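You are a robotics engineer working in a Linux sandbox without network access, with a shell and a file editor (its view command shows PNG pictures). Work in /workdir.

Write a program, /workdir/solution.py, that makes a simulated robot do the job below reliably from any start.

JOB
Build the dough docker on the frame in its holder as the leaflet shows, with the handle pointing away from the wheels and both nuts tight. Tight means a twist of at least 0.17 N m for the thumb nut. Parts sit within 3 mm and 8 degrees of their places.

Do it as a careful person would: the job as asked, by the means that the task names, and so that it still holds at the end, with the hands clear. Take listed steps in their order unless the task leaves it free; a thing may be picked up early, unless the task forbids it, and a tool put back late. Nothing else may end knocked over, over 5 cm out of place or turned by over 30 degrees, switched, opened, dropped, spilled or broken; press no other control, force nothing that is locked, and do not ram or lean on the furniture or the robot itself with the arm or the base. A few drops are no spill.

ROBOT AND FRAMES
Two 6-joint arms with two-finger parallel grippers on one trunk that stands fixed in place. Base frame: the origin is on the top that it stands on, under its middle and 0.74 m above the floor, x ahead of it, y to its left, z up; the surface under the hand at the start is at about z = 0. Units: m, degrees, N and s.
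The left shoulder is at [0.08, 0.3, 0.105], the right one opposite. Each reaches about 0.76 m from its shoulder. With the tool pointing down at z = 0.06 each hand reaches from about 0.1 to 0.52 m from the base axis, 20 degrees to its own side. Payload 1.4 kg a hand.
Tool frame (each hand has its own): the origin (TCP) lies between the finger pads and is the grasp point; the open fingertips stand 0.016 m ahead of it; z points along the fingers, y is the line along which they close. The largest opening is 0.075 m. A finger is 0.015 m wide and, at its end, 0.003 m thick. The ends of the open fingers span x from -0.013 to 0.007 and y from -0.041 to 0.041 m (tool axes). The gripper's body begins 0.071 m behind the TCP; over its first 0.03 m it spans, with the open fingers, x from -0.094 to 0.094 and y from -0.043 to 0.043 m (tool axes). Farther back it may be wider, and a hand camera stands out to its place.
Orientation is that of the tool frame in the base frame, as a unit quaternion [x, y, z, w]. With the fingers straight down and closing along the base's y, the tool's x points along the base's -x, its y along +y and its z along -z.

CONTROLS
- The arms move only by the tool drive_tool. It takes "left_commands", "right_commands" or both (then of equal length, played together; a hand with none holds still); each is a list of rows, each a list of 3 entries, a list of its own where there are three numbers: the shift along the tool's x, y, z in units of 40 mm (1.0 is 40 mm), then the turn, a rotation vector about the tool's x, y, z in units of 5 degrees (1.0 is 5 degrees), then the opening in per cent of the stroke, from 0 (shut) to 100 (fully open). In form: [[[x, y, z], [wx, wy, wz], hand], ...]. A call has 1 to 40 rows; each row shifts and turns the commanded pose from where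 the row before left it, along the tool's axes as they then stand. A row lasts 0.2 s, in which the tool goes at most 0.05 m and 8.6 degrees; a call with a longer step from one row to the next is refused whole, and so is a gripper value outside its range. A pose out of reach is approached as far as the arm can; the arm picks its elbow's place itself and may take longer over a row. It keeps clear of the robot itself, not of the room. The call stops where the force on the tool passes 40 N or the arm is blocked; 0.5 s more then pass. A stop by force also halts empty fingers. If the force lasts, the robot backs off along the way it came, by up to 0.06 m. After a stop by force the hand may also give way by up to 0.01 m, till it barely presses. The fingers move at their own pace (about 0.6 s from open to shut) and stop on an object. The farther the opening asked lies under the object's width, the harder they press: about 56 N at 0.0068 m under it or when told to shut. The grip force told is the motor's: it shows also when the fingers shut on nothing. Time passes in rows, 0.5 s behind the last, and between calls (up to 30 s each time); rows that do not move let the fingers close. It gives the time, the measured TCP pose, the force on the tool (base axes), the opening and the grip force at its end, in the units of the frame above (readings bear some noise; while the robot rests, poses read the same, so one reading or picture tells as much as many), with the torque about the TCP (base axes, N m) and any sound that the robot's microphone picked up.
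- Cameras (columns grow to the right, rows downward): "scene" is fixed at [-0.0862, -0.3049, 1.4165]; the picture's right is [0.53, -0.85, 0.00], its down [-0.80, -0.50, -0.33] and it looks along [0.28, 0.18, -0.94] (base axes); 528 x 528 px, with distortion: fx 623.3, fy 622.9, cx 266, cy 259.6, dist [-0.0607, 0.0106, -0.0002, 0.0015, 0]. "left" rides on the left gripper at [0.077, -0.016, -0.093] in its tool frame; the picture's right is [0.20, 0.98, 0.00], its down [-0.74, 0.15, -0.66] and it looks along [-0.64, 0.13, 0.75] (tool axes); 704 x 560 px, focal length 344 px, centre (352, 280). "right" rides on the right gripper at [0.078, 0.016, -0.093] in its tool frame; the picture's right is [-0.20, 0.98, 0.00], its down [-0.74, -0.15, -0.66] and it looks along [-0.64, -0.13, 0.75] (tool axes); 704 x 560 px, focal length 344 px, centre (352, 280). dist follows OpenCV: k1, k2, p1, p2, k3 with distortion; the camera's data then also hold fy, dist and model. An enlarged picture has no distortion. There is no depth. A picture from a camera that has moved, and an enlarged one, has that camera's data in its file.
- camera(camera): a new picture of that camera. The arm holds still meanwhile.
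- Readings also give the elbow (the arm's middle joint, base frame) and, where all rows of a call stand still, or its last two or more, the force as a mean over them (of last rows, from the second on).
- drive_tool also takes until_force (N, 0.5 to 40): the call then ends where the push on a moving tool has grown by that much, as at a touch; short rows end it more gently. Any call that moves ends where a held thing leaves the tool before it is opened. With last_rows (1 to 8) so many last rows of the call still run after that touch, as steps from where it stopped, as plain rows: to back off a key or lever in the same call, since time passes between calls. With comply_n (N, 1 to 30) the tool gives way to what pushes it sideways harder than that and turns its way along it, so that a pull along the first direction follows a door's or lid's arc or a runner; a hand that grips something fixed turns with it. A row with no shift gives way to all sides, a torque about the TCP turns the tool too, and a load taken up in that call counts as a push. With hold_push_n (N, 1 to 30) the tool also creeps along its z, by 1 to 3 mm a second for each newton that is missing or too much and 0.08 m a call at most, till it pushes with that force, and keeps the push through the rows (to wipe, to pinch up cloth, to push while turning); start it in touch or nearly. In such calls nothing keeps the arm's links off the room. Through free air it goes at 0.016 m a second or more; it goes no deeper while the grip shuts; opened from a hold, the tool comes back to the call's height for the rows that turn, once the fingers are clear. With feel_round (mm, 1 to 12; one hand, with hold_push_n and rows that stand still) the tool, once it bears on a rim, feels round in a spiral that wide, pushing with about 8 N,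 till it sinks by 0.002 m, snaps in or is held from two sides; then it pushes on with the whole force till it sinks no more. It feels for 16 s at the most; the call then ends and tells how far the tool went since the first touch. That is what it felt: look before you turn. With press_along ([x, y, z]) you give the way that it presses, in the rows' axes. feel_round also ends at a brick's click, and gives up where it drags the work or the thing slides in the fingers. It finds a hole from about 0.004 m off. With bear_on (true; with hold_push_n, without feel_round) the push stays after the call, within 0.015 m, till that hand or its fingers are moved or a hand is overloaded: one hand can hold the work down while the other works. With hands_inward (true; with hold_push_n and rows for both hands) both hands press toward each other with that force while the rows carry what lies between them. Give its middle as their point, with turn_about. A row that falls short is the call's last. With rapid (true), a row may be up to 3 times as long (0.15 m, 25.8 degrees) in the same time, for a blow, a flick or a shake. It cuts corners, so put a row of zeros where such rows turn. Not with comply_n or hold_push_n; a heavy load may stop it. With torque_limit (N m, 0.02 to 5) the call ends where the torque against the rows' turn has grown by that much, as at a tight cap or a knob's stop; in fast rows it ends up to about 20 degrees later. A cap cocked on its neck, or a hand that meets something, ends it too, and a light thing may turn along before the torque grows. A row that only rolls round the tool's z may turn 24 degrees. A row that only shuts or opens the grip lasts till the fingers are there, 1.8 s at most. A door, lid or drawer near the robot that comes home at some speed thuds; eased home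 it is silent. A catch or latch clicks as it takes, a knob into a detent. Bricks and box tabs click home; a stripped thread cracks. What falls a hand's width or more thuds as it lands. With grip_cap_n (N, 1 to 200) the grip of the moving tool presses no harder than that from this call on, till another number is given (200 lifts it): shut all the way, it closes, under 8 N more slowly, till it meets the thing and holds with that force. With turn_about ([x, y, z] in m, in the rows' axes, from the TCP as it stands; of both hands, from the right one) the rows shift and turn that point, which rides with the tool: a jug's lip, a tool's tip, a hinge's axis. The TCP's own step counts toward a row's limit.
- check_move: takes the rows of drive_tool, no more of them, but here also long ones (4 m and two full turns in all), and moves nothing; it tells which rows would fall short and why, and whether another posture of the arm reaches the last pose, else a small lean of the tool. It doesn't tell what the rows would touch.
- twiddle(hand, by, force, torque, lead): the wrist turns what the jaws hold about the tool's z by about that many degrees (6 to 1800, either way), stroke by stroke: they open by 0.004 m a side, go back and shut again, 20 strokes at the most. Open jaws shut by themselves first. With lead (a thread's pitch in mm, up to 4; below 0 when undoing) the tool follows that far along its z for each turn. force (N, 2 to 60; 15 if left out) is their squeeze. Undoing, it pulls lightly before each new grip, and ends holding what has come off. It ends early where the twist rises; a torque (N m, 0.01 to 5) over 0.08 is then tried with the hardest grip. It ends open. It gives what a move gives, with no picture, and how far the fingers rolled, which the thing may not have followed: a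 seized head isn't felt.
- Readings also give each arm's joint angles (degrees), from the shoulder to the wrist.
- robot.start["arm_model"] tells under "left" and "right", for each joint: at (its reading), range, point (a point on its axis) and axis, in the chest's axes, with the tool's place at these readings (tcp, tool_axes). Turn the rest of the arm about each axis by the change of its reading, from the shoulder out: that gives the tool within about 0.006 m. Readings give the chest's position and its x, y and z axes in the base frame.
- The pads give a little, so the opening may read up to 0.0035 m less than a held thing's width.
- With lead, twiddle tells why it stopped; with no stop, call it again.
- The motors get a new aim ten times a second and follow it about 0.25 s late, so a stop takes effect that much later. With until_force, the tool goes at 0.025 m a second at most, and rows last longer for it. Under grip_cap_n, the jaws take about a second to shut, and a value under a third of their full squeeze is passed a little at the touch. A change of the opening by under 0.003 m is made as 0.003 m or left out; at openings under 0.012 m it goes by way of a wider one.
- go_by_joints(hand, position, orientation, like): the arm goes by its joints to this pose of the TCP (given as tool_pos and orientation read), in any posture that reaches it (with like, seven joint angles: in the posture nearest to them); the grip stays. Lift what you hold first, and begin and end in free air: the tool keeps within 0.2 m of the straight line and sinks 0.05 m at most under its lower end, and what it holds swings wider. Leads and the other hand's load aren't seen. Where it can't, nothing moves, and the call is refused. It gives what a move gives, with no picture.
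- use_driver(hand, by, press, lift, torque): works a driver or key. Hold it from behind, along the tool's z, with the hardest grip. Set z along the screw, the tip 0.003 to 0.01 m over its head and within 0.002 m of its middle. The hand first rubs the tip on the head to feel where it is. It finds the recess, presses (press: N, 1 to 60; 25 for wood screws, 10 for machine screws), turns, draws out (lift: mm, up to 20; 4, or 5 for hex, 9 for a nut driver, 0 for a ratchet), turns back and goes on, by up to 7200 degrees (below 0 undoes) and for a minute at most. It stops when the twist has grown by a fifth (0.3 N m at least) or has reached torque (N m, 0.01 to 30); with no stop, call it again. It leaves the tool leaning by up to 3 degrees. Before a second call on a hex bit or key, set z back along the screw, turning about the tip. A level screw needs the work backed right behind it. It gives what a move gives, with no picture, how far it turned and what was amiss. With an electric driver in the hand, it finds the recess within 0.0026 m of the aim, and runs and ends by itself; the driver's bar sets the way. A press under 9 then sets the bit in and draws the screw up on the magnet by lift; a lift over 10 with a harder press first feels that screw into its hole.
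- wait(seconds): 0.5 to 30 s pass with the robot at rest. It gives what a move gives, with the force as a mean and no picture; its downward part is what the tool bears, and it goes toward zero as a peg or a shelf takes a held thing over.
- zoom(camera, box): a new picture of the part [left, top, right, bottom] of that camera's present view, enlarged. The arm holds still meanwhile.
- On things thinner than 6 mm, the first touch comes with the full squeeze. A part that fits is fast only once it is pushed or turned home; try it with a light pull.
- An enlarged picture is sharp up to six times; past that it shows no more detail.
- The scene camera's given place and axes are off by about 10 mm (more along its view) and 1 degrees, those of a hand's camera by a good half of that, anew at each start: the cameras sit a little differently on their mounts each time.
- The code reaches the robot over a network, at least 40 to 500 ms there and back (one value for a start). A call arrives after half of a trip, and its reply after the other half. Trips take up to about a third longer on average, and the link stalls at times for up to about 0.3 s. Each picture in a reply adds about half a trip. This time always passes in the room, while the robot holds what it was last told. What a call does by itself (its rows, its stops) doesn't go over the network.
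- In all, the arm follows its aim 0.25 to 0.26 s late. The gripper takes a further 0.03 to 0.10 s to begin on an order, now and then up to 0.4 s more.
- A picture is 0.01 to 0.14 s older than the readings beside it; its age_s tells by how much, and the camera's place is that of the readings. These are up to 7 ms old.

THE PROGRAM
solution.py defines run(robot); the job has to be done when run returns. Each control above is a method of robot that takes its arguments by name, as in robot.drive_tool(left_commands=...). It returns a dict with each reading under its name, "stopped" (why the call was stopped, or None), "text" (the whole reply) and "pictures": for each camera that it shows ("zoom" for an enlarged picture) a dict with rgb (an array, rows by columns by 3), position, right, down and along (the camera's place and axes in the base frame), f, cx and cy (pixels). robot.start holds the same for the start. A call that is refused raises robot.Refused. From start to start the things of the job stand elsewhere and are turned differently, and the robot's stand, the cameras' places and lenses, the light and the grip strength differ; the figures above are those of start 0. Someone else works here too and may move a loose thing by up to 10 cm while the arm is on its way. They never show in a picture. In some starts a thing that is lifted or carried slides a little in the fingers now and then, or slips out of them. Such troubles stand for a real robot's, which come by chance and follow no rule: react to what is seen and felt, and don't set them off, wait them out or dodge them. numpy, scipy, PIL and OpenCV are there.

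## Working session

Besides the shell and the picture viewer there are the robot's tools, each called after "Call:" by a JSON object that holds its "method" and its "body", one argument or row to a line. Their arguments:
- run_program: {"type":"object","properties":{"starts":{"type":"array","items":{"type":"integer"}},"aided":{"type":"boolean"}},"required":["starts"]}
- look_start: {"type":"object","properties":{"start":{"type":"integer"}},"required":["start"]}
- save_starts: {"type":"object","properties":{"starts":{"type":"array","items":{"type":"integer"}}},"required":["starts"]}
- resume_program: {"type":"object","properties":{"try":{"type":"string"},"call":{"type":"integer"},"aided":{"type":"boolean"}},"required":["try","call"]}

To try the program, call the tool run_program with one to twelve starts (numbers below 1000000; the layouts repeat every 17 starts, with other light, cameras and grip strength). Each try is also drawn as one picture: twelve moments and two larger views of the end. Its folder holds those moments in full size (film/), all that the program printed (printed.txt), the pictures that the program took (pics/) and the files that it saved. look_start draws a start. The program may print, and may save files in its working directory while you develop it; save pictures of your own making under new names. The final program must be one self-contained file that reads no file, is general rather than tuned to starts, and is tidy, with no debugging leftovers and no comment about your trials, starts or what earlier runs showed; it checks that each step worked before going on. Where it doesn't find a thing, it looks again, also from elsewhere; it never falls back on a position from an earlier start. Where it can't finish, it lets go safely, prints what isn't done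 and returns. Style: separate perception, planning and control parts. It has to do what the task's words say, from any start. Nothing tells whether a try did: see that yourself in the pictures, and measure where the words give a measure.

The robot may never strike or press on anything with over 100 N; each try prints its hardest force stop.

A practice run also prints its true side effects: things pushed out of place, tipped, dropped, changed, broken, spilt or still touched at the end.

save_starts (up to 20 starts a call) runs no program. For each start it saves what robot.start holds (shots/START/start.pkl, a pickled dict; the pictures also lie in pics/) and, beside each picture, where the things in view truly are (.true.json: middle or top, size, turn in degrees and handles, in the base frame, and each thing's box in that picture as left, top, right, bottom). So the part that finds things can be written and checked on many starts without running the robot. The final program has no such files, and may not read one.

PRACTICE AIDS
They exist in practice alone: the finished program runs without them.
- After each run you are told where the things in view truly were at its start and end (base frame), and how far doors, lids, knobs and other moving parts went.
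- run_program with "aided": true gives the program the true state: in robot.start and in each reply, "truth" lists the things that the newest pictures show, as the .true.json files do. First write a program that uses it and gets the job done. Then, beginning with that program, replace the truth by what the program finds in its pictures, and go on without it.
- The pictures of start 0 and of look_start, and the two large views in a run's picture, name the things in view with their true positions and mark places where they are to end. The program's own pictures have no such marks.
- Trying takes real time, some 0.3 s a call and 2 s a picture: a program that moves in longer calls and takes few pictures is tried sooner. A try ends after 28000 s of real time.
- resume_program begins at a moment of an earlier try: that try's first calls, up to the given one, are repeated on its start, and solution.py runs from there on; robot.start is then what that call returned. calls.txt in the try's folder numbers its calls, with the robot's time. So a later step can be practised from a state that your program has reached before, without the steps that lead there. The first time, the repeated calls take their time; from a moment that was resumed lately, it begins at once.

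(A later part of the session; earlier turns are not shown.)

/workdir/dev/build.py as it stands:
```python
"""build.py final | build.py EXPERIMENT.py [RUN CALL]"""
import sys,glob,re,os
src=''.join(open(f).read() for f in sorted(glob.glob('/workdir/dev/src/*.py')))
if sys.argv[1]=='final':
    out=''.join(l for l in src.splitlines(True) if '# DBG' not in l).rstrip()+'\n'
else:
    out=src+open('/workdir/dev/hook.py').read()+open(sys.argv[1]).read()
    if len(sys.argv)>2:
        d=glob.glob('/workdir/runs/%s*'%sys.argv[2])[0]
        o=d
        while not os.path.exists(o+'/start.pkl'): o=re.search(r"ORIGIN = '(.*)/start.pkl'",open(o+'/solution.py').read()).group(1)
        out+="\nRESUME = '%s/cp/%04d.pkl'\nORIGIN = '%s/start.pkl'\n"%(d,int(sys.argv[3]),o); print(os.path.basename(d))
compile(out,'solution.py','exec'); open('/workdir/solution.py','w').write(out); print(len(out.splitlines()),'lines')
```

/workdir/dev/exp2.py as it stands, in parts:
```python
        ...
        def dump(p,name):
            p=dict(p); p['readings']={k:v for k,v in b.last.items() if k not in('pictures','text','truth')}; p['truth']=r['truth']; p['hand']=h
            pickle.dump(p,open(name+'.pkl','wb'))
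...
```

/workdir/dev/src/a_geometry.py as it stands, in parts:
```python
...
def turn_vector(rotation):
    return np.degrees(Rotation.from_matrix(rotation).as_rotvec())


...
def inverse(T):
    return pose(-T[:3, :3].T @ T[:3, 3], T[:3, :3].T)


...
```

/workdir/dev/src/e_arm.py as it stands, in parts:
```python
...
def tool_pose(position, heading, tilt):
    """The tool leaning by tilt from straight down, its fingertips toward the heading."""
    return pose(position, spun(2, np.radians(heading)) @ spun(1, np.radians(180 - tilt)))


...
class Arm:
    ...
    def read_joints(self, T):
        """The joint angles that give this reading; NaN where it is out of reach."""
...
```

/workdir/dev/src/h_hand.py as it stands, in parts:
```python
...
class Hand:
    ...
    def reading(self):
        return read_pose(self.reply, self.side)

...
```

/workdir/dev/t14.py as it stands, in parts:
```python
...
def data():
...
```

Call:
{"method": "run_program", "body": {
  "starts": [0,7,11,15],
  "aided": true
}}

```text
start 0: the program ran to its end; ended at 196 s after 128 calls; force stops 0; side effects: none; picture: runs/016_start0/film.png
truly, at the start (base frame, m): docker wheel middle [0.524, -0.135, 0.007], turned 58.0 degrees; spacer ring middle [0.41, 0.391, 0.005], turned -180.0 degrees; docker wheel middle [0.266, 0.417, 0.007], turned 150.0 degrees; spacer ring middle [0.305, 0.243, 0.005], turned 13.0 degrees; docker wheel middle [0.233, 0.193, 0.007], turned 3.0 degrees; spacer ring middle [0.366, 0.233, 0.005], turned -22.0 degrees; docker wheel middle [0.312, 0.147, 0.007], turned -101.0 degrees; spacer ring middle [0.312, 0.311, 0.005], turned 64.0 degrees; docker wheel middle [0.445, 0.131, 0.007], turned -150.0 degrees; long sleeve middle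 [0.366, -0.412, 0.021], turned -48.0 degrees; long sleeve middle [0.593, -0.406, 0.021], turned -81.0 degrees; docker handle middle [0.405, -0.136, 0.013], turned 98.0 degrees; top link middle [0.345, -0.22, 0.016], turned -90.0 degrees; thumb nut middle [0.501, -0.296, 0.009], turned 165.0 degrees; thumb nut middle [0.287, -0.088, 0.009], turned 102.0 degrees; docker frame middle [0.45, -0.01, 0.081], turned -90.0 degrees
truly, at the end (base frame, m): docker wheel middle [0.524, -0.135, 0.007], turned 58.0 degrees; spacer ring middle [0.41, 0.391, 0.005], turned -180.0 degrees; docker wheel middle [0.266, 0.417, 0.007], turned 150.0 degrees; spacer ring middle [0.305, 0.243, 0.005], turned 13.0 degrees; docker wheel middle [0.233, 0.193, 0.007], turned 3.0 degrees; docker wheel middle [0.312, 0.147, 0.007], turned -101.0 degrees; long sleeve middle [0.366, -0.412, 0.021], turned -48.0 degrees; long sleeve middle [0.593, -0.406, 0.021], turned -81.0 degrees; docker handle middle [0.405, -0.136, 0.013], turned 98.0 degrees; top link middle [0.45, -0.01, 0.136], turned -91.0 degrees; thumb nut middle [0.501, -0.296, 0.009], turned 165.0 degrees; thumb nut middle [0.45, 0.016, 0.153], turned -85.0 degrees; docker frame middle [0.45, -0.01, 0.081], turned -90.0 degrees; leaflet middle [0.688, -0.044, 0.133], turned -90.0 degrees

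start 7: the program ran to its end; ended at 212 s after 130 calls; force stops 0; side effects: none; picture: runs/016_start7/film.png
truly, at the start (base frame, m): docker wheel middle [0.326, -0.026, 0.007], turned -68.0 degrees; spacer ring middle [0.455, 0.113, 0.005], turned -121.0 degrees; docker wheel middle [0.303, 0.062, 0.007], turned 95.0 degrees; spacer ring middle [0.402, -0.166, 0.005], turned 108.0 degrees; docker wheel middle [0.696, 0.224, 0.007], turned 121.0 degrees; spacer ring middle [0.365, 0.243, 0.005], turned -80.0 degrees; docker wheel middle [0.478, 0.248, 0.007], turned -1.0 degrees; spacer ring middle [0.177, 0.115, 0.005], turned 168.0 degrees; docker wheel middle [0.443, 0.425, 0.007], turned 18.0 degrees; long sleeve middle [0.532, -0.004, 0.021], turned 61.0 degrees; long sleeve middle [0.362, -0.546, 0.021], turned 24.0 degrees; docker handle middle [0.2, -0.032, 0.013], turned 27.0 degrees; top link middle [0.345, -0.27, 0.016], turned -90.0 degrees; thumb nut middle [0.529, -0.282, 0.009], turned -69.0 degrees; thumb nut middle [0.266, -0.255, 0.009], turned 20.0 degrees; docker frame middle [0.45, -0.06, 0.081], turned -90.0 degrees
truly, at the end (base frame, m): docker wheel middle [0.326, -0.026, 0.007], turned -68.0 degrees; spacer ring middle [0.455, 0.113, 0.005], turned -121.0 degrees; docker wheel middle [0.303, 0.062, 0.007], turned 95.0 degrees; spacer ring middle [0.402, -0.166, 0.005], turned 108.0 degrees; docker wheel middle [0.696, 0.224, 0.007], turned 121.0 degrees; spacer ring middle [0.365, 0.243, 0.005], turned -80.0 degrees; docker wheel middle [0.478, 0.248, 0.007], turned -1.0 degrees; spacer ring middle [0.177, 0.115, 0.005], turned 168.0 degrees; docker wheel middle [0.443, 0.425, 0.007], turned 18.0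 degrees; long sleeve middle [0.532, -0.004, 0.021], turned 61.0 degrees; long sleeve middle [0.362, -0.546, 0.021], turned 24.0 degrees; docker handle middle [0.2, -0.032, 0.013], turned 27.0 degrees; top link middle [0.476, -0.06, 0.136], turned -91.0 degrees; thumb nut middle [0.48, -0.034, 0.154], turned -97.0 degrees; thumb nut middle [0.266, -0.255, 0.009], turned 20.0 degrees; docker frame middle [0.464, -0.06, 0.083], turned -90.0 degrees

start 11: the program ran to its end; ended at 220 s after 139 calls; force stops 0; side effects: none; picture: runs/016_start11/film.png
truly, at the start (base frame, m): docker wheel middle [0.446, 0.248, 0.007], turned -86.0 degrees; spacer ring middle [0.456, -0.193, 0.005], turned 97.0 degrees; docker wheel middle [0.271, 0.233, 0.007], turned 141.0 degrees; spacer ring middle [0.419, 0.113, 0.005], turned 143.0 degrees; docker wheel middle [0.125, 0.072, 0.007], turned 54.0 degrees; spacer ring middle [0.322, -0.007, 0.005], turned -146.0 degrees; docker wheel middle [0.339, 0.162, 0.007], turned -95.0 degrees; spacer ring middle [0.229, 0.148, 0.005], turned -43.0 degrees; docker wheel middle [0.239, -0.06, 0.007], turned -112.0 degrees; long sleeve middle [0.711, -0.201, 0.021], turned -121.0 degrees; long sleeve middle [0.458, -0.295, 0.021], turned -173.0 degrees; docker handle middle [0.368, -0.101, 0.013], turned 109.0 degrees; top link middle [0.541, -0.265, 0.016], turned -45.0 degrees; thumb nut middle [0.632, -0.239, 0.009], turned 42.0 degrees; thumb nut middle [0.675, -0.426, 0.009], turned 45.0 degrees; docker frame middle [0.467, -0.042, 0.081], turned -45.0 degrees
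truly, at the end (base frame, m): docker wheel middle [0.446, 0.248, 0.007], turned -86.0 degrees; docker wheel middle [0.271, 0.233, 0.007], turned 141.0 degrees; spacer ring middle [0.419, 0.113, 0.005], turned 143.0 degrees; docker wheel middle [0.125, 0.072, 0.007], turned 54.0 degrees; spacer ring middle [0.322, -0.007, 0.005], turned -146.0 degrees; docker wheel middle [0.339, 0.162, 0.007], turned -95.0 degrees; spacer ring middle [0.229, 0.148, 0.005], turned -43.0 degrees; docker wheel middle [0.239, -0.06, 0.007], turned -112.0 degrees; long sleeve middle [0.711, -0.201, 0.021], turned -121.0 degrees; long sleeve middle [0.458, -0.295, 0.021], turned -173.0 degrees; docker handle middle [0.368, -0.101, 0.013], turned 109.0 degrees; top link middle [0.467, -0.042, 0.136], turned 135.0 degrees; thumb nut middle [0.632, -0.239, 0.009], turned 42.0 degrees; thumb nut middle [0.448, -0.024, 0.153], turned -171.0 degrees; docker frame middle [0.467, -0.042, 0.081], turned -45.0 degrees; leaflet middle [0.677, 0.078, 0.133], turned -44.0 degrees

start 15: the program ran to its end; ended at 240 s after 128 calls; force stops 0; side effects: none; picture: runs/016_start15/film.png
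truly, at the start (base frame, m): docker wheel middle [0.513, 0.299, 0.007], turned -109.0 degrees; spacer ring middle [0.411, -0.09, 0.005], turned -76.0 degrees; docker wheel middle [0.17, 0.218, 0.007], turned 180.0 degrees; spacer ring middle [0.521, 0.233, 0.005], turned 122.0 degrees; docker wheel middle [0.23, 0.121, 0.007], turned 172.0 degrees; spacer ring middle [0.47, 0.218, 0.005], turned 34.0 degrees; docker wheel middle [0.351, 0.034, 0.007], turned 3.0 degrees; spacer ring middle [0.175, 0.398, 0.005], turned -102.0 degrees; docker wheel middle [0.327, 0.569, 0.007], turned -78.0 degrees; long sleeve middle [0.424, -0.225, 0.021], turned -98.0 degrees; long sleeve middle [0.18, -0.139, 0.021], turned -26.0 degrees; docker handle middle [0.5, -0.095, 0.013], turned 132.0 degrees; top link middle [0.345, -0.12, 0.016], turned -90.0 degrees; thumb nut middle [0.534, -0.215, 0.009], turned -71.0 degrees; thumb nut middle [0.269, -0.175, 0.009], turned -146.0 degrees; docker frame middle [0.45, 0.09, 0.081], turned -90.0 degrees
truly, at the end (base frame, m): docker wheel middle [0.513, 0.299, 0.007], turned -109.0 degrees; spacer ring middle [0.411, -0.09, 0.005], turned -76.0 degrees; docker wheel middle [0.17, 0.218, 0.007], turned 180.0 degrees; spacer ring middle [0.521, 0.233, 0.005], turned 122.0 degrees; docker wheel middle [0.23, 0.121, 0.007], turned 172.0 degrees; docker wheel middle [0.351, 0.034, 0.007], turned 3.0 degrees; spacer ring middle [0.175, 0.398, 0.005], turned -102.0 degrees; docker wheel middle [0.327, 0.569, 0.007], turned -78.0 degrees; long sleeve middle [0.424, -0.225, 0.021], turned -98.0 degrees; long sleeve middle [0.18, -0.139, 0.021], turned -26.0 degrees; docker handle middle [0.5, -0.095, 0.013], turned 132.0 degrees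; top link middle [0.45, 0.09, 0.136], turned -91.0 degrees; thumb nut middle [0.534, -0.215, 0.009], turned -71.0 degrees; thumb nut middle [0.45, 0.116, 0.153], turned -66.0 degrees; docker frame middle [0.45, 0.09, 0.081], turned -91.0 degrees; leaflet middle [0.676, 0.114, 0.133], turned -91.0 degrees
```

```bash
cd /workdir/runs; sed -n '/checkpoint ready/,$p' 016_start0/log.txt | cut -c1-230
```

```text
  58    66 checkpoint ready 58
  58    66 PLAN top link on both studs, 112 mm up left [ 0.34 -0.22] -90/45 -90/45 2.7 True
  60    72 sight top link 0.82 287 [-0.6  -4.24  3.17] 0.74 est-true [-0.58 -4.2   3.17] yaw -0.2 true tilt 0 est 0.7
  61    74    settle [ 0.14 -1.01  0.34]
  62    76 gripped 27.2 22.2
  64    77 held 0.65 223 [-0.88  0.56 -1.26] [-0.39 -0.32 -1.47] est-true [ 0.72 -4.08  3.3 ] yaw 0.5 true tilt 1 est 0.9
  65    80 lookout 78 10/40 [[ 0.31 -0.03  0.18]]
  67    84 held 0.6 224 [-0.44 -0.01  0.06] [-0.32 -0.01 -0.05] est-true [ 0.07 -3.42  0.4 ] yaw 0.2 true tilt 0 est 0.2
  67    84 frame 0.63 280 [ -3.56  -1.87 170.81] est-true [-0.34 -2.47  0.06] yaw -0.3 true tilt 0 est 0.4
  68    84 watch 0.61 0.6 334 [ -3.5    2.54 170.29]
  68    84 fused [ -2.92  -1.73 170.7 ] true mid [ -4.   -2.  174.5] tilt 0 frame tilt 0
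  69    86    settle [ 3.16 -1.06  1.14]
  70    86    settle [ 1.02 -0.24 -1.52]
  71    87    settle [ 0.15 -0.51 -1.36]
  73    88 held 0.6 225 [-0.08 -0.    0.02] [0.04 0.01 0.08] est-true [ 1.16 -1.52  0.3 ] yaw -0.1 true tilt 0 est 0.4
  73    88 frame 0.62 258 [ -0.8   -1.44 155.14] est-true [ 0.58 -0.7   0.65] yaw -0.1 true tilt 0 est 0.5
  74    88 watch 0.56 0.64 342 [ -1.19   1.84 154.49]
  74    88 fused [ -0.75  -1.42 155.07] true mid [ -1.   -2.  159.5] tilt 0 frame tilt 0
  75    90    settle [ 0.99 -1.39  1.22]
  76    90    settle [ 0.1   0.29 -0.22]
  77    91 146 [1.41 0.7  2.02] link [449  -9 148] y-90 t1 | frame [450 -10  81] y-90 t0
  78    92 141 [0.5  0.13 3.09] link [449  -9 142] y-90 t1 | frame [450 -10  81] y-90 t0
  79    93 136 [0.11 0.89 3.75] link [450 -10 136] y-90 t1 | frame [450 -10  81] y-90 t0
  80    94 132 [ 0.12  0.82 -0.1 ] link [450 -10 136] y-90 t1 | frame [450 -10  81] y-90 t0
  81    94 held 0.52 224 [-0.12 -0.04  0.01] [0.02 0.07 0.05] est-true [-0.15 -2.09  0.48] yaw -0.3 true tilt 1 est 0.5
  81    94 frame 0.54 238 [  1.2   -0.07 132.64] est-true [-0.11 -0.82  0.34] yaw -0.1 true tilt 0 est 0.1
  82    94 watch 0.61 0.57 306 [ -0.34   3.94 132.66]
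  82    94 fused [  0.13  -0.18 133.22] true mid [  0.    0.  136.5] tilt 1 frame tilt 0
  84    97 link [450 -10 136] y-90 t2 | frame [450 -10  81] y-90 t0
  84    97 checkpoint ready 84
  84    97 PLAN thumb nut on the round post, 120 mm up left [ 0.29 -0.09] -58/45 20/45 5.6 True
  87   103 sight thumb nut 0.54 289 [ 0.21 -3.73  4.07] 2.04 est-true [ 0.05 -3.47  3.57] yaw -0.0 true tilt 0 est 2.0
  88   105    settle [ 0.61 -1.51  0.76]
  89   106    settle [-0.59  0.92 -0.49]
  90   108 gripped 21.8 21.6
  92   109 held 0.52 266 [ 0.18  0.28 -1.68] [-0.23 -1.3   0.  ] est-true [ 0.39 -3.07  3.28] yaw 0.0 true tilt 1 est 1.7
  93   113 lookout 35 90/40 [[ 0.45 -0.12  0.18]]
  95   117 held 0.57 268 [-0.08  0.05 -0.02] [ 0.02 -0.18 -0.  ] est-true [1.87 2.16 0.75] yaw 0.0 true tilt 1 est 0.7
  95   117 frame 0.58 356 [-24.62  -2.92 170.86] est-true [2.55 4.34 0.42] yaw -1.7 true tilt 0 est 1.5
  96   117 watch 0.62 0.68 363 [-27.85  -2.   170.1 ]
  96   117 fused [-25.07  -2.13 170.57] true mid [-25.   -3.  179.5] tilt 1 frame tilt 0
  97   119    settle [ 1.92 -1.89 -2.19]
  98   120    settle [ 1.22 -1.83 -2.24]
  99   120    settle [ 0.24 -0.81 -2.26]
 101   121 held 0.5 268 [ 0.18 -0.1  -0.05] [-0.59  0.04  0.  ] est-true [1.   1.5  1.56] yaw -0.0 true tilt 0 est 0.9
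 101   121 frame 0.48 385 [-26.59  -1.08 148.25] est-true [0.83 3.13 0.49] yaw -1.4 true tilt 0 est 1.9
 102   121 watch 0.55 0.63 325 [-27.69  -0.45 148.88]
 102   121 fused [-26.94  -0.52 148.46] true mid [-27.   -1.  156.5] tilt 0 frame tilt 0
 103   123    settle [-0.61  4.05  7.33]
 104   124    settle [-0.16  0.79  0.81]
 105   125    settle [-0.48  0.04 -1.27]
 106   126 checkpoint over 106
 107   126 149 [0.12 0.89 0.55] [1.9, -3.0, -0.5] link [450 -11 136] y-90 t3 | nut [451  15 156] y176 t1 | frame [450 -10  82] y-90 t1
 108   127 147 [ 0.13  0.85 -1.25] [2.6, -2.8, 1.9] link [450 -11 136] y-90 t3 | nut [450  15 156] y176 t1 | frame [450 -10  82] y-90 t1
 109   128 145 [ 0.69  0.37 -3.45] [8.0, -9.3, 5.8] link [449 -11 136] y-90 t3 | nut [450  15 156] y176 t1 | frame [450 -10  82] y-90 t0
 110   128 held 0.49 269 [ 0.23 -0.2  -0.18] [-0.85 -0.04 -0.  ] est-true [0.51 1.26 1.22] yaw -0.0 true tilt 0 est 1.1
 110   128 frame 0.5 384 [-26.15  -0.56 147.33] est-true [0.88 2.12 0.17] yaw -2.5 true tilt 0 est 1.8
 111   128 watch 0.56 0.65 313 [-27.09   0.14 148.13]
 111   128 fused [-26.58   0.09 147.52] true mid [-25.    0.  155.5] tilt 0 frame tilt 0
 111   128 z 149.04
 112   133 costs [0.6 0.5 0.4 0.4 0.3 0.2 0.1 0.1 0.  0.  0.  0.  0.  0.  0.1 0.1 0.2 0.3 0.4 0.5 0.6 0.7 0.8 0.9 3.3 inf inf inf inf inf inf inf inf inf inf inf inf inf inf inf]
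 113   138 turned 120 None [-0.09  3.14  0.31] 22.0 [-6.0, 0.6, -5.3] [-0.03, -0.03, 0.09] nut [445  20 155] y55 t2 | frame [448  -8  83] y-90 t2
 115   143 back None 147.55 [ 0.65  0.02 -5.94] 33.0 [5.1, -4.8, 2.3] [0.03, 0.06, -0.08] nut [450  16 155] y55 t0 | frame [450 -10  81] y-90 t0
 116   149 turned 120 None [-0.94  3.42 -6.43] 21.6 [-4.2, 0.9, 0.0] [0.08, -0.01, 0.03] nut [447  18 155] y-74 t2 | frame [448  -9  82] y-91 t2
 118   153 back None 147.55 [ 0.23 -1.19 -4.73] 32.8 [-7.8, 9.9, -6.2] [-0.02, -0.06, -0.02] nut [450  16 154] y-74 t0 | frame [450 -10  81] y-90 t0
 119   159 turned 120 None [-1.94  2.29 -5.16] 21.6 [-12.2, 2.5, -1.6] [-0.05, -0.03, 0.06] nut [447  17 154] y151 t1 | frame [449  -9  82] y-91 t1
 121   164 back None 147.55 [-0.28 -0.48 -6.49] 32.6 [-4.8, 6.6, -4.4] [-0.05, -0.02, -0.07] nut [450  16 154] y151 t0 | frame [450 -10  81] y-91 t0
 122   171 turned 120 None [ 0.54 -1.69 -5.8 ] 0.0 [-7.8, 1.5, -4.8] [0.01, 0.0, 0.04] nut [455  16 154] y149 t2 | frame [452 -10  82] y-90 t2
 123   175 back None 147.55 [-1.17 -0.51 -4.8 ] 33.0 [-0.2, 0.8, -0.6] [-0.04, 0.02, -0.06] nut [450  16 154] y151 t0 | frame [450 -10  81] y-90 t0
 124   181 turned 120 None [-1.45  1.68 -4.9 ] 23.6 [-2.6, -0.6, -0.2] [0.07, -0.08, 0.1] nut [448  23 154] y30 t3 | frame [449  -6  83] y-90 t3
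 125   185 back None 147.55 [-0.34 -0.32 -6.03] 32.6 [-0.6, 2.0, -1.2] [-0.02, 0.02, -0.04] nut [450  16 154] y30 t0 | frame [450 -10  81] y-91 t0
 126   191 turned 120 None [-1.93  0.65 -6.47] 21.8 [-11.6, 1.8, -2.2] [-0.03, -0.01, 0.04] nut [448  22 154] y-85 t3 | frame [449  -7  83] y-91 t3
 127   196 back None 147.55 [-0.53 -0.09 -6.43] 32.8 [-3.7, 6.3, -3.1] [-0.05, 0.09, -0.06] nut [450  16 153] y-85 t0 | frame [450 -10  81] y-90 t0
 128   196 checkpoint turning 128
```

```bash
cd /workdir/runs; for s in 7 11 15; do echo == $s; grep -E "PLAN|fused|turned|back|^ *[0-9]+ +[0-9]+ (14[0-9]|13[0-9]|z) |>|!" 016_start$s/log.txt | cut -c1-210; done
```

```text
== 7
  58    72 PLAN top link on both studs, 112 mm up left [ 0.34 -0.27] -90/50 -90/50 3.3 True
  71    93 fused [ -5.01   2.32 175.28] true mid [ -6.    0.  184.5] tilt 8 frame tilt 0
  76    97 fused [  0.54   0.87 154.97] true mid [  0.   -1.  162.5] tilt 6 frame tilt 0
  79   100 146 [ 0.05 -0.15 -0.51] link [448 -59 153] y-91 t6 | frame [450 -60  81] y-90 t0
  80   101 141 [-1.07  0.32 -1.49] link [449 -60 150] y-91 t6 | frame [450 -60  81] y-90 t0
  81   102 136 [-0.35  0.56 -0.4 ] link [449 -60 144] y-91 t6 | frame [450 -60  81] y-90 t0
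  82   103 132 [-1.38  0.03 -0.78] link [449 -60 140] y-91 t6 | frame [450 -60  81] y-90 t0
  84   103 fused [ -0.07   1.47 132.75] true mid [  0.   -1.  140.5] tilt 6 frame tilt 0
  86   106 PLAN thumb nut on the round post, 120 mm up right [ 0.53 -0.28] -9/45 90/45 6.1 True
  98   128 fused [-24.73   0.83 169.91] true mid [-24.    1.  178.5] tilt 1 frame tilt 0
 104   133 fused [-27.17  -0.42 153.91] true mid [-27.   -1.  162.5] tilt 1 frame tilt 0
 109   138 149 [-0.1   0.53  1.18] [-8.1, -0.9, -3.7] link [450 -61 136] y-91 t2 | nut [450 -35 156] y27 t2 | frame [450 -60  81] y-90 t0
 110   139 147 [-0.1   0.5  -0.46] [3.5, 1.1, 1.3] link [450 -61 136] y-90 t3 | nut [450 -35 156] y27 t1 | frame [450 -61  82] y-90 t0
 111   141 145 [-1.38 -0.3  -1.76] [1.3, 1.5, 0.4] link [451 -60 136] y-91 t2 | nut [451 -34 155] y26 t0 | frame [450 -60  81] y-91 t0
 113   141 fused [-25.77  -0.07 147.07] true mid [-26.    0.5 155.5] tilt 0 frame tilt 0
 113   141 z 147.7
 115   150 turned 120 None [-1.43  5.56 -3.15] 22.1 [-4.2, -7.3, -4.7] [0.04, -0.01, 0.07] nut [448 -33 155] y-96 t0 | frame [449 -60  82] y-90 t1
 117   155 back None 147.7 [ 1.99  3.06 -0.5 ] 33.1 [-6.7, -0.9, -2.6] [-0.06, 0.0, -0.08] nut [473 -24 155] y-95 t10 | frame [461 -55  85] y-90 t10
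 118   162 turned 120 None [ 0.42  1.39 -2.  ] 0.2 [-6.5, -9.8, -5.5] [-0.04, -0.05, 0.05] nut [461 -34 155] y-96 t5 | frame [455 -60  82] y-90 t5
 120   167 back None 147.7 [ 1.8   2.65 -0.22] 33.4 [-6.9, -1.0, -3.0] [-0.05, 0.0, -0.04] nut [473 -23 156] y-96 t10 | frame [461 -55  85] y-90 t10
 121   173 turned 120 None [ 1.22  2.17 -1.35] 0.0 [-5.5, -9.0, -5.1] [0.07, 0.05, 0.03] nut [480 -34 154] y-97 t12 | frame [464 -60  83] y-90 t12
 123   178 back None 147.7 [ 0.62  1.05 -1.82] 33.0 [-7.7, 0.1, -3.7] [-0.04, -0.07, -0.07] nut [480 -34 154] y-97 t12 | frame [464 -60  83] y-90 t12
 124   184 turned 120 None [ 1.06  0.87 -0.72] 0.0 [-5.4, -7.2, -3.5] [0.05, 0.06, 0.05] nut [480 -34 154] y-97 t12 | frame [464 -60  83] y-90 t12
 125   189 back None 147.28 [ 0.67 -0.03 -0.96] 33.0 [-7.7, -0.9, -4.3] [-0.02, -0.04, -0.1] nut [480 -34 154] y-97 t12 | frame [464 -60  83] y-90 t12
 126   196 turned 120 None [ 0.98  1.28 -1.09] 0.0 [-5.4, -10.3, -5.8] [-0.04, -0.04, 0.09] nut [480 -34 154] y-97 t12 | frame [464 -60  83] y-90 t12
 127   201 back None 147.25 [ 1.46 -0.45 -2.2 ] 33.0 [1.1, 0.7, 0.8] [-0.08, 0.03, -0.05] nut [480 -34 154] y-97 t12 | frame [464 -60  83] y-90 t12
 128   207 turned 120 None [ 0.64  0.75 -1.69] 0.0 [-4.8, -7.8, -3.8] [0.06, 0.03, 0.02] nut [480 -34 154] y-97 t12 | frame [464 -60  83] y-90 t12
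 129   212 back None 147.25 [ 1.66 -0.87 -2.02] 33.0 [-0.1, 0.3, -0.5] [0.02, 0.03, 0.02] nut [480 -34 154] y-97 t12 | frame [464 -60  83] y-90 t12
== 11
  55    65 PLAN top link on both studs, 112 mm up right [ 0.54 -0.27] -45/25 120/25 7.7 False
  65    84 PLAN top link on both studs, 112 mm up left [0.26 0.06] -60/40 -45/40 0.3 True
  79   107 fused [ -1.83  -2.04 165.12] true mid [ -1.4  -2.8 169.5] tilt 1 frame tilt 0
  85   112 fused [ -0.9   -0.79 153.05] true mid [ -1.4  -1.4 157.5] tilt 0 frame tilt 0
  87   114 146 [-0.28  0.63 -2.22] link [467 -43 153] y135 t1 | frame [467 -42  81] y-45 t0
  88   115 141 [ 0.06 -0.36 -2.65] link [466 -42 148] y135 t0 | frame [467 -42  81] y-45 t0
  89   116 136 [-0.55 -0.57 -0.12] link [467 -43 141] y135 t0 | frame [467 -42  81] y-45 t0
  90   117 132 [ 0.19 -0.59 -0.8 ] link [466 -42 137] y135 t0 | frame [467 -42  81] y-45 t0
  92   117 fused [ -0.24  -0.38 131.87] true mid [ -0.7  -0.7 137.5] tilt 0 frame tilt 0
  94   121 PLAN thumb nut on the round post, 120 mm up right [ 0.68 -0.43] -15/45 85/45 5.5 True
 108   144 fused [-27.01   0.04 168.1 ] true mid [-26.2  -0.7 176.5] tilt 1 frame tilt 0
 113   148 fused [-26.22  -0.41 152.48] true mid [-26.2  -0.7 161.5] tilt 0 frame tilt 0
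 118   154 149 [ 0.65 -1.59  0.74] [4.2, 1.6, 1.4] link [467 -42 136] y135 t2 | nut [448 -23 157] y144 t0 | frame [467 -42  81] y-45 t0
 119   154 147 [ 0.85 -1.56  0.14] [3.6, 1.5, 1.0] link [467 -42 136] y135 t2 | nut [448 -24 155] y144 t0 | frame [466 -42  81] y-45 t0
 120   155 145 [ 1.37 -1.31 -1.69] [3.6, 0.4, 2.3] link [466 -42 136] y135 t2 | nut [448 -24 155] y144 t0 | frame [466 -42  81] y-45 t0
 122   155 fused [-26.61  -0.06 147.  ] true mid [-25.5   0.  155.5] tilt 0 frame tilt 0
 122   155 z 147.01
 124   164 turned 115 None [-0.58  1.43 -2.55] 22.6 [-7.1, -11.4, -6.1] [0.08, 0.04, 0.12] nut [447 -23 155] y30 t0 | frame [466 -42  82] y-45 t0
 126   170 back None 147.01 [ 0.26 -0.74 -2.13] 32.6 [-10.2, -3.0, -4.5] [0.0, -0.03, -0.12] nut [448 -24 155] y30 t0 | frame [466 -42  81] y-45 t0
 127   175 turned 115 None [-1.59  2.94 -5.16] 23.5 [-6.8, -11.7, 0.1] [-0.03, 0.06, 0.1] nut [447 -24 155] y-86 t1 | frame [466 -42  82] y-46 t1
 129   180 back None 147.01 [ 0.95 -0.14 -2.74] 33.3 [-7.0, -2.4, -3.8] [0.0, -0.04, -0.04] nut [448 -24 154] y-86 t0 | frame [466 -42  81] y-46 t0
 130   186 turned 115 None [-0.38  1.53 -7.31] 21.9 [4.6, 3.4, 3.8] [0.0, 0.06, 0.09] nut [448 -24 154] y169 t0 | frame [466 -42  81] y-45 t0
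 132   190 back None 147.01 [ 1.27 -0.83 -3.26] 33.0 [2.8, 0.6, 1.8] [0.01, 0.05, -0.04] nut [448 -24 154] y169 t0 | frame [467 -42  81] y-45 t0
 133   195 turned 115 None [-0.89  2.33 -6.67] 23.6 [5.4, 2.7, 3.0] [-0.01, 0.09, 0.09] nut [448 -24 154] y54 t0 | frame [466 -42  81] y-45 t0
 134   200 back None 147.01 [ 0.67 -0.12 -3.16] 32.6 [-9.4, -2.7, -4.7] [-0.01, -0.05, -0.09] nut [448 -24 154] y54 t0 | frame [466 -42  81] y-46 t0
 135   205 turned 115 None [-0.29  1.82 -6.47] 21.9 [-3.8, -8.4, -0.6] [-0.05, 0.0, 0.08] nut [448 -24 154] y-56 t0 | frame [466 -42  81] y-45 t0
 136   210 back None 147.01 [ 0.45  0.17 -3.05] 33.0 [-6.1, -1.8, -3.4] [-0.02, -0.09, -0.08] nut [448 -23 154] y-56 t0 | frame [467 -42  81] y-45 t0
 137   215 turned 115 None [-0.28  2.54 -6.92] 23.6 [-3.1, -7.0, -0.8] [0.04, -0.02, 0.07] nut [447 -24 153] y-171 t0 | frame [466 -42  81] y-45 t0
 138   220 back None 147.01 [ 1.36 -0.14 -2.76] 32.6 [-5.6, -1.4, -3.9] [-0.04, -0.09, -0.1] nut [448 -24 153] y-171 t0 | frame [467 -42  81] y-45 t0
== 15
  52    80 PLAN top link on both studs, 112 mm up left [ 0.34 -0.12] -90/45 -90/45 3.2 True
  65   103 fused [ -0.22   1.51 168.63] true mid [ -1.    1.  173.5] tilt 0 frame tilt 0
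  71   109 fused [  0.48  -0.77 153.81] true mid [ -1.   -1.  159.5] tilt 1 frame tilt 0
  76   117 146 [-0.17  0.43  0.73] link [450  91 150] y-90 t1 | frame [450  90  81] y-90 t0
  77   118 141 [-0.26 -0.18  0.53] link [450  91 145] y-89 t1 | frame [450  90  81] y-90 t0
  78   119 136 [0.42 1.4  0.95] link [450  90 140] y-89 t1 | frame [450  90  81] y-90 t0
  79   120 132 [-0.18  0.37  0.33] link [450  90 136] y-89 t1 | frame [450  90  81] y-90 t0
  81   120 fused [  0.02  -0.39 132.34] true mid [ -1.    0.  136.5] tilt 1 frame tilt 0
  83   125 PLAN thumb nut on the round post, 120 mm up left [ 0.27 -0.17] -66/40 30/40 4.5 True
  97   152 fused [-24.07   2.08 168.61] true mid [-23.    1.  177.5] tilt 1 frame tilt 0
 102   158 fused [-27.48   0.28 153.14] true mid [-27.   -1.  161.5] tilt 0 frame tilt 0
 107   165 149 [-0.45 -0.27  0.13] [1.3, -0.1, 1.8] link [450  90 136] y-90 t2 | nut [449 115 157] y-51 t0 | frame [450  90  81] y-90 t0
 108   166 147 [ 0.08 -0.34 -1.07] [0.3, 0.5, 1.6] link [449  89 136] y-90 t2 | nut [449 116 156] y-51 t0 | frame [450  90  81] y-90 t0
 109   167 145 [-1.32 -1.9  -1.79] [5.3, -6.5, 5.9] link [449  90 136] y-90 t2 | nut [450 116 155] y-51 t0 | frame [450  90  81] y-90 t0
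 111   167 fused [-27.34   0.96 147.05] true mid [-26.    0.  155.5] tilt 0 frame tilt 0
 111   167 z 147.21
 113   178 turned 120 None [ 0.07  4.   -0.67] 22.8 [-9.0, -1.6, -5.5] [0.04, -0.06, 0.1] nut [450 117 155] y-171 t0 | frame [450  91  82] y-91 t0
 115   184 back None 146.33 [-0.56  0.07 -0.91] 32.8 [-7.2, 5.2, -5.0] [0.04, 0.01, -0.02] nut [450 116 155] y-171 t0 | frame [450  90  81] y-91 t0
 116   190 turned 120 None [ 0.19  1.46 -1.7 ] 21.8 [-5.1, -0.3, -2.0] [0.02, -0.05, 0.09] nut [450 116 154] y66 t0 | frame [450  90  81] y-91 t0
 118   196 back None 146.33 [-0.07  1.74 -0.66] 32.8 [-2.6, 4.1, -3.0] [-0.05, -0.01, -0.05] nut [450 116 154] y66 t0 | frame [450  90  81] y-91 t0
 119   202 turned 120 None [-0.77 -0.38 -1.57] 21.7 [-8.7, 0.4, -3.5] [0.1, -0.08, 0.1] nut [451 116 154] y-65 t0 | frame [451  90  81] y-91 t0
 121   207 back None 146.25 [ 0.16  0.61 -0.5 ] 32.7 [-6.7, 7.1, -4.5] [-0.07, -0.03, -0.07] nut [450 116 154] y-65 t0 | frame [450  90  81] y-91 t0
 122   213 turned 120 None [ 0.55  3.06 -1.06] 23.5 [-4.4, -1.2, -2.4] [0.05, 0.01, 0.09] nut [450 116 154] y176 t0 | frame [450  90  81] y-91 t0
 123   218 back None 145.77 [ 0.15  0.96 -0.24] 32.4 [-5.8, 6.1, -4.6] [-0.09, 0.02, -0.06] nut [450 116 154] y176 t0 | frame [450  90  81] y-91 t0
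 124   224 turned 120 None [ 0.09  2.24 -1.16] 21.8 [-10.3, 0.6, -4.6] [-0.03, -0.08, 0.06] nut [451 116 153] y62 t0 | frame [450  90  81] y-91 t0
 125   229 back None 145.35 [-0.13  0.66 -1.45] 32.8 [-5.7, 6.4, -4.1] [-0.04, 0.0, -0.07] nut [450 116 153] y63 t0 | frame [450  90  81] y-91 t0
 126   235 turned 120 None [-0.1   1.11 -2.02] 21.8 [-10.2, 0.0, -4.4] [0.05, -0.05, 0.16] nut [451 116 153] y-66 t0 | frame [450  90  81] y-91 t0
 127   240 back None 145.35 [ 0.8   0.12 -1.53] 32.8 [-5.0, 5.1, -3.1] [-0.06, -0.02, -0.07] nut [450 116 153] y-66 t0 | frame [450  90  81] y-91 t0
```

```bash
cd /workdir/runs; sed -n '/PLAN top/,/^ 121/p' 016_start7/log.txt | cut -c1-200 | grep -v -E "fused|lookout"; grep errors 016_start7/log.txt; ls 016_start7 016_start7/dbg; sed -n '115,118p' 016_start7/calls.txt | cut -c1-600
```

```text
  58    72 PLAN top link on both studs, 112 mm up left [ 0.34 -0.27] -90/50 -90/50 3.3 True
  60    77 sight top link 0.79 229 [-1.06 -2.47  1.24] 0.25 est-true [-1.04 -2.46  1.24] yaw 0.1 true tilt 0 est 0.2
  61    80    settle [-0.4   0.84 -2.93]
  62    81    settle [-1.3   0.27 -3.72]
  63    82    settle [ 1.71  0.33 -1.04]
  65    84 gripped 27.0 21.1
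  67    86 held 0.71 62 [ 3.55  2.07 -4.53] [0.04 7.29 2.17] est-true [ 0.84 -4.55 -3.03] yaw 2.1 true tilt 0 est 7.4
  70    93 held 0.8 76 [-1.92 -0.26  0.35] [-0.08 -0.62  0.05] est-true [ 2.48 -2.8  -5.78] yaw 2.4 true tilt 8 est 1.2
  70    93 frame 0.49 226 [ -5.01   2.32 175.28] est-true [ 1.14 -1.47 -0.6 ] yaw 0.1 true tilt 0 est 0.6
  71    93 watch 0.56 0.3 402 [ -6.13   4.84 174.4 ]
  72    95    settle [-1.16 -1.34 -3.23]
  73    96    settle [-0.94  0.1   1.21]
  74    97    settle [0.37 0.06 0.01]
  75    97 held 0.71 76 [ 1.37 -0.41  0.92] [ 0.46 -0.38 -1.29] est-true [ 1.37 -2.75 -4.29] yaw 0.9 true tilt 6 est 1.0
  75    97 frame 0.48 252 [  1.62  -0.2  154.57] est-true [ 1.16 -1.25 -0.36] yaw 0.1 true tilt 0 est 0.4
  76    97 watch 0.55 0.34 372 [ -0.06   5.8  154.42]
  77    98    settle [-0.17  0.16 -2.52]
  78    99    settle [-0.45 -0.37  0.05]
  79   100 146 [ 0.05 -0.15 -0.51] link [448 -59 153] y-91 t6 | frame [450 -60  81] y-90 t0
  80   101 141 [-1.07  0.32 -1.49] link [449 -60 150] y-91 t6 | frame [450 -60  81] y-90 t0
  81   102 136 [-0.35  0.56 -0.4 ] link [449 -60 144] y-91 t6 | frame [450 -60  81] y-90 t0
  82   103 132 [-1.38  0.03 -0.78] link [449 -60 140] y-91 t6 | frame [450 -60  81] y-90 t0
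  83   103 held 0.76 63 [ 0.28  0.24 -0.09] [-0.15  0.32  0.33] est-true [ 2.18 -2.9  -4.95] yaw 1.5 true tilt 6 est 0.7
  83   103 frame 0.53 221 [  2.71   0.33 132.23] est-true [ 1.15  0.04 -0.68] yaw 1.9 true tilt 0 est 0.5
  84   103 watch 0.58 0.31 331 [ -0.41   3.98 132.45]
  86   106 link [450 -60 136] y-91 t2 | frame [450 -60  81] y-90 t0
  86   106 checkpoint ready 86
  86   106 PLAN thumb nut on the round post, 120 mm up right [ 0.53 -0.28] -9/45 90/45 6.1 True
  89   114 sight thumb nut 0.58 293 [-0.94 -3.06 -0.45] 1.51 est-true [-1.14 -2.96 -0.95] yaw -0.0 true tilt 0 est 1.5
  90   116    settle [1.71 0.27 0.01]
  91   117    settle [-0.53 -0.13 -0.79]
  92   119 gripped 22.6 21.2
  94   120 held 0.6 298 [ 0.26 -0.12 -2.13] [-0.55 -0.14 -0.03] est-true [-0.46 -0.56 -1.25] yaw -0.0 true tilt 0 est 1.2
  97   128 held 0.55 303 [-1.33 -0.06  0.21] [ 0.14 -0.67 -0.  ] est-true [ 0.52 -0.17  0.79] yaw 0.0 true tilt 1 est 1.0
  97   128 frame 0.68 266 [-23.12   0.65 170.27] est-true [ 0.87  4.53 -0.36] yaw -0.3 true tilt 0 est 2.4
  98   128 watch 0.47 0.53 285 [-24.53   3.22 169.66]
  99   130    settle [ 1.25 -0.08 -1.05]
 100   131    settle [-0.84  1.59 -0.77]
 101   132    settle [ 0.58 -0.84  0.12]
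 103   133 held 0.55 305 [ 0.53 -0.09 -0.15] [ 0.01  0.69 -0.04] est-true [ 1.77 -0.95  0.22] yaw -0.0 true tilt 1 est 2.1
 103   133 frame 0.63 330 [-26.2   -0.56 153.9 ] est-true [ 1.17  3.08 -0.67] yaw -0.6 true tilt 0 est 2.3
 104   133 watch 0.39 0.53 284 [-27.     1.9  153.79]
 105   135    settle [-0.86  0.77 -0.93]
 106   136    settle [-0.64  0.69  0.64]
 107   136    settle [ 0.54 -0.31 -0.05]
 108   137 checkpoint over 108
 109   138 149 [-0.1   0.53  1.18] [-8.1, -0.9, -3.7] link [450 -61 136] y-91 t2 | nut [450 -35 156] y27 t2 | frame [450 -60  81] y-90 t0
 110   139 147 [-0.1   0.5  -0.46] [3.5, 1.1, 1.3] link [450 -61 136] y-90 t3 | nut [450 -35 156] y27 t1 | frame [450 -61  82] y-90 t0
 111   141 145 [-1.38 -0.3  -1.76] [1.3, 1.5, 0.4] link [451 -60 136] y-91 t2 | nut [451 -34 155] y26 t0 | frame [450 -60  81] y-91 t0
 112   141 held 0.53 292 [-0.24  0.32 -0.  ] [0.78 2.11 0.01] est-true [ 1.48 -1.26  0.5 ] yaw -0.0 true tilt 0 est 0.6
 112   141 frame 0.64 321 [-24.48  -0.26 147.12] est-true [ 1.88  3.01 -0.56] yaw 0.1 true tilt 0 est 2.4
 113   141 watch 0.44 0.55 278 [-25.43   4.26 146.52]
 113   141 z 147.7
 114   145 costs [0.9 0.8 0.7 0.5 0.4 0.3 0.2 0.2 0.1 0.1 0.  0.  0.  0.  0.1 0.1 0.2 0.2 0.3 0.4 0.5 0.6 0.7 0.9 2.9 inf inf inf inf inf inf inf inf inf inf inf inf inf inf inf]
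 115   150 turned 120 None [-1.43  5.56 -3.15] 22.1 [-4.2, -7.3, -4.7] [0.04, -0.01, 0.07] nut [448 -33 155] y-96 t0 | frame [449 -60  82] y-90 t1
 117   155 back None 147.7 [ 1.99  3.06 -0.5 ] 33.1 [-6.7, -0.9, -2.6] [-0.06, 0.0, -0.08] nut [473 -24 155] y-95 t10 | frame [461 -55  85] y-90 t10
 118   162 turned 120 None [ 0.42  1.39 -2.  ] 0.2 [-6.5, -9.8, -5.5] [-0.04, -0.05, 0.05] nut [461 -34 155] y-96 t5 | frame [455 -60  82] y-90 t5
 120   167 back None 147.7 [ 1.8   2.65 -0.22] 33.4 [-6.9, -1.0, -3.0] [-0.05, 0.0, -0.04] nut [473 -23 156] y-96 t10 | frame [461 -55  85] y-90 t10
 121   173 turned 120 None [ 1.22  2.17 -1.35] 0.0 [-5.5, -9.0, -5.1] [0.07, 0.05, 0.03] nut [480 -34 154] y-97 t12 | frame [464 -60  83] y-90 t12
  41    47 errors [ 0.   -0.02  0.66 -0.2   2.1  -1.63  0.   -0.   -0.92 -0.25 -0.34 -0.06] [453.72 -60.31 -89.64]
  57    68 errors [ 0.02  0.06 -0.12 -3.44 -1.25  3.77  0.08  0.19 -1.02  0.06 -0.09 -0.01] [452.08 -61.07 -89.94]
016_start7:
calls.txt
cp
dbg
film
film.png
log.txt
pics
printed.txt
solution.py
start.pkl

016_start7/dbg:
0060_sight.jpg
0060_sight.pkl
0067_held.jpg
0067_held.pkl
0070_aim.jpg
0070_aim.pkl
0071_watch.jpg
0071_watch.pkl
0075_aim.jpg
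0075_aim.pkl
0076_watch.jpg
0076_watch.pkl
0083_aim.jpg
0083_aim.pkl
0084_watch.jpg
0084_watch.pkl
0089_sight.jpg
0089_sight.pkl
0094_held.jpg
0094_held.pkl
0097_aim.jpg
0097_aim.pkl
0098_watch.jpg
0098_watch.pkl
0103_aim.jpg
0103_aim.pkl
0104_watch.jpg
0104_watch.pkl
0112_aim.jpg
0112_aim.pkl
0113_watch.jpg
0113_watch.pkl
0116_turned.jpg
0116_turned.pkl
0119_turned.jpg
0119_turned.pkl
0122_turned.jpg
0122_turned.pkl
0130_end.jpg
0130_end.pkl
115 150.1 s drive_tool
116 150.3 s zoom
117 155.1 s drive_tool
118 161.6 s drive_tool
```

View /workdir/runs/016_start7/film.png

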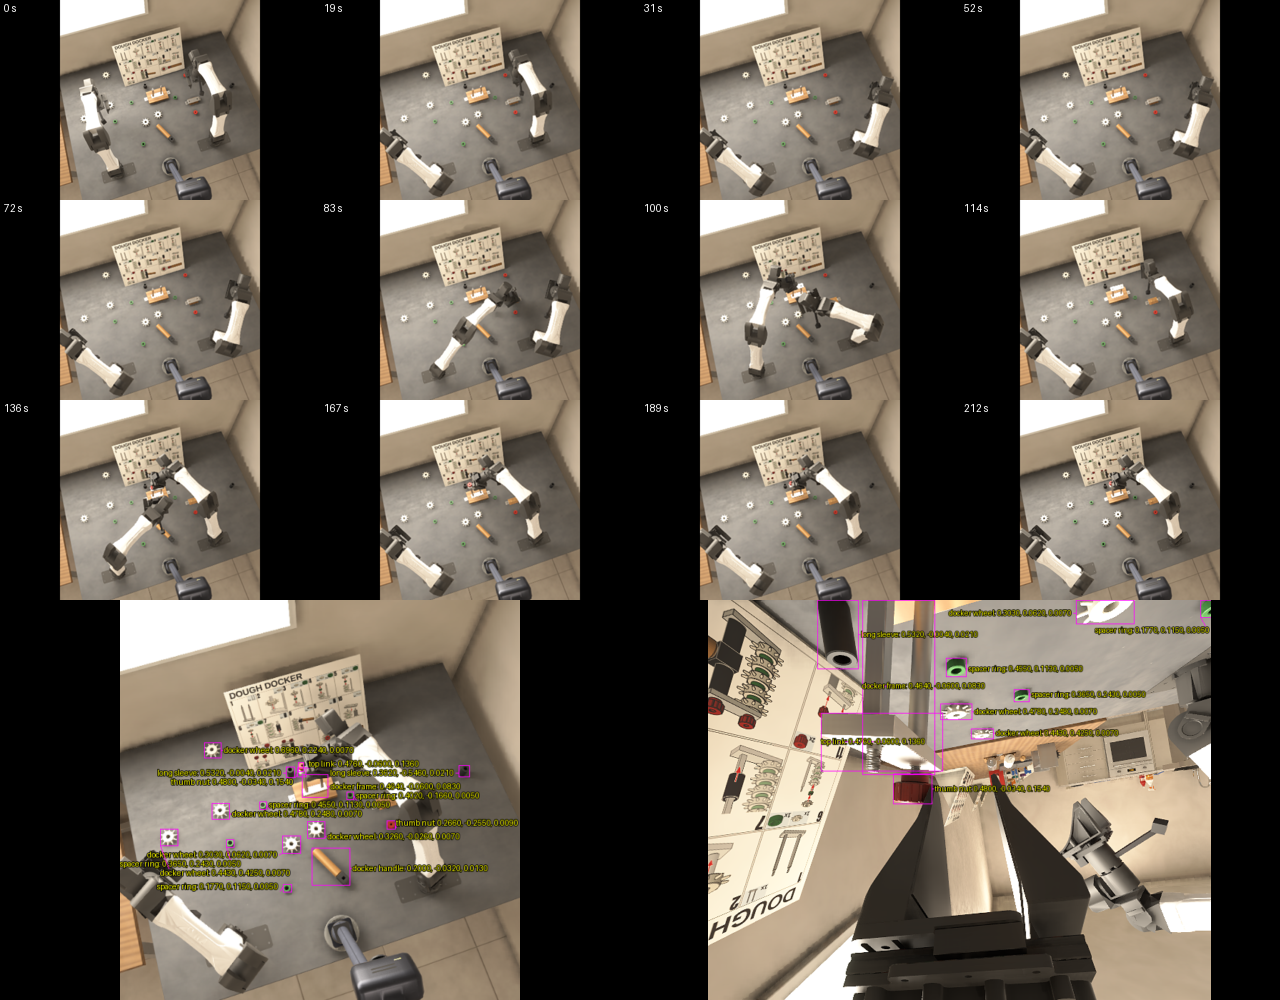

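```bash
cd /workdir/dev; cat > x6.py <<'E'
def experiment(job, state):
    rng = np.random.default_rng(1); data = []
    robot = job.hands[0].robot
    def both(qs, n):
        rows = {}
        for h, q in zip(job.hands, qs):
            q0 = h.arm.read_joints(h.aim); rr = []
            for k in range(n):
                aim = h.arm.reading(q0 + (q - q0) * (k + 1) / n); s, h.aim = inverse(h.aim) @ aim, aim
                rr.append([(s[:3, 3] / .04).tolist(), (turn_vector(s[:3, :3]) / 5).tolist(), 50])
            rows[h.side + '_commands'] = rr
        r = robot.drive_tool(**rows)
        for h in job.hands: h.reply = r
        data.append((n, [np.array(q) for q in qs], [h.joints for h in job.hands], [r[h.side + '_wrist_force'] + r[h.side + '_wrist_torque'] for h in job.hands]))
    for x, y, z, yaw, tilt in [(.3, .3, .12, 0, 20), (.45, .2, .2, 20, 45), (.42, .22, .2, -80, 45), (.62, .3, .14, 0, 45)]:
        base = [h.arm.read_joints(tool_pose((x, y * s, z), yaw * s, tilt)) for h, s in zip(job.hands, (1, -1))]
        both(base, 22); off = np.zeros((2, 6))
        for k in range(45):
            size = [2, .6, .25][k % 9 // 3]
            step = rng.normal(size=(2, 6)) * size
            off = off + step - (.4 * off if size > 1 else 0)
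            both(list(base + off), 4 if size > 1 else 1)
    pickle.dump(data, open('friction.pkl', 'wb'))
E
python build.py x6.py
```

```text
1620 lines
```

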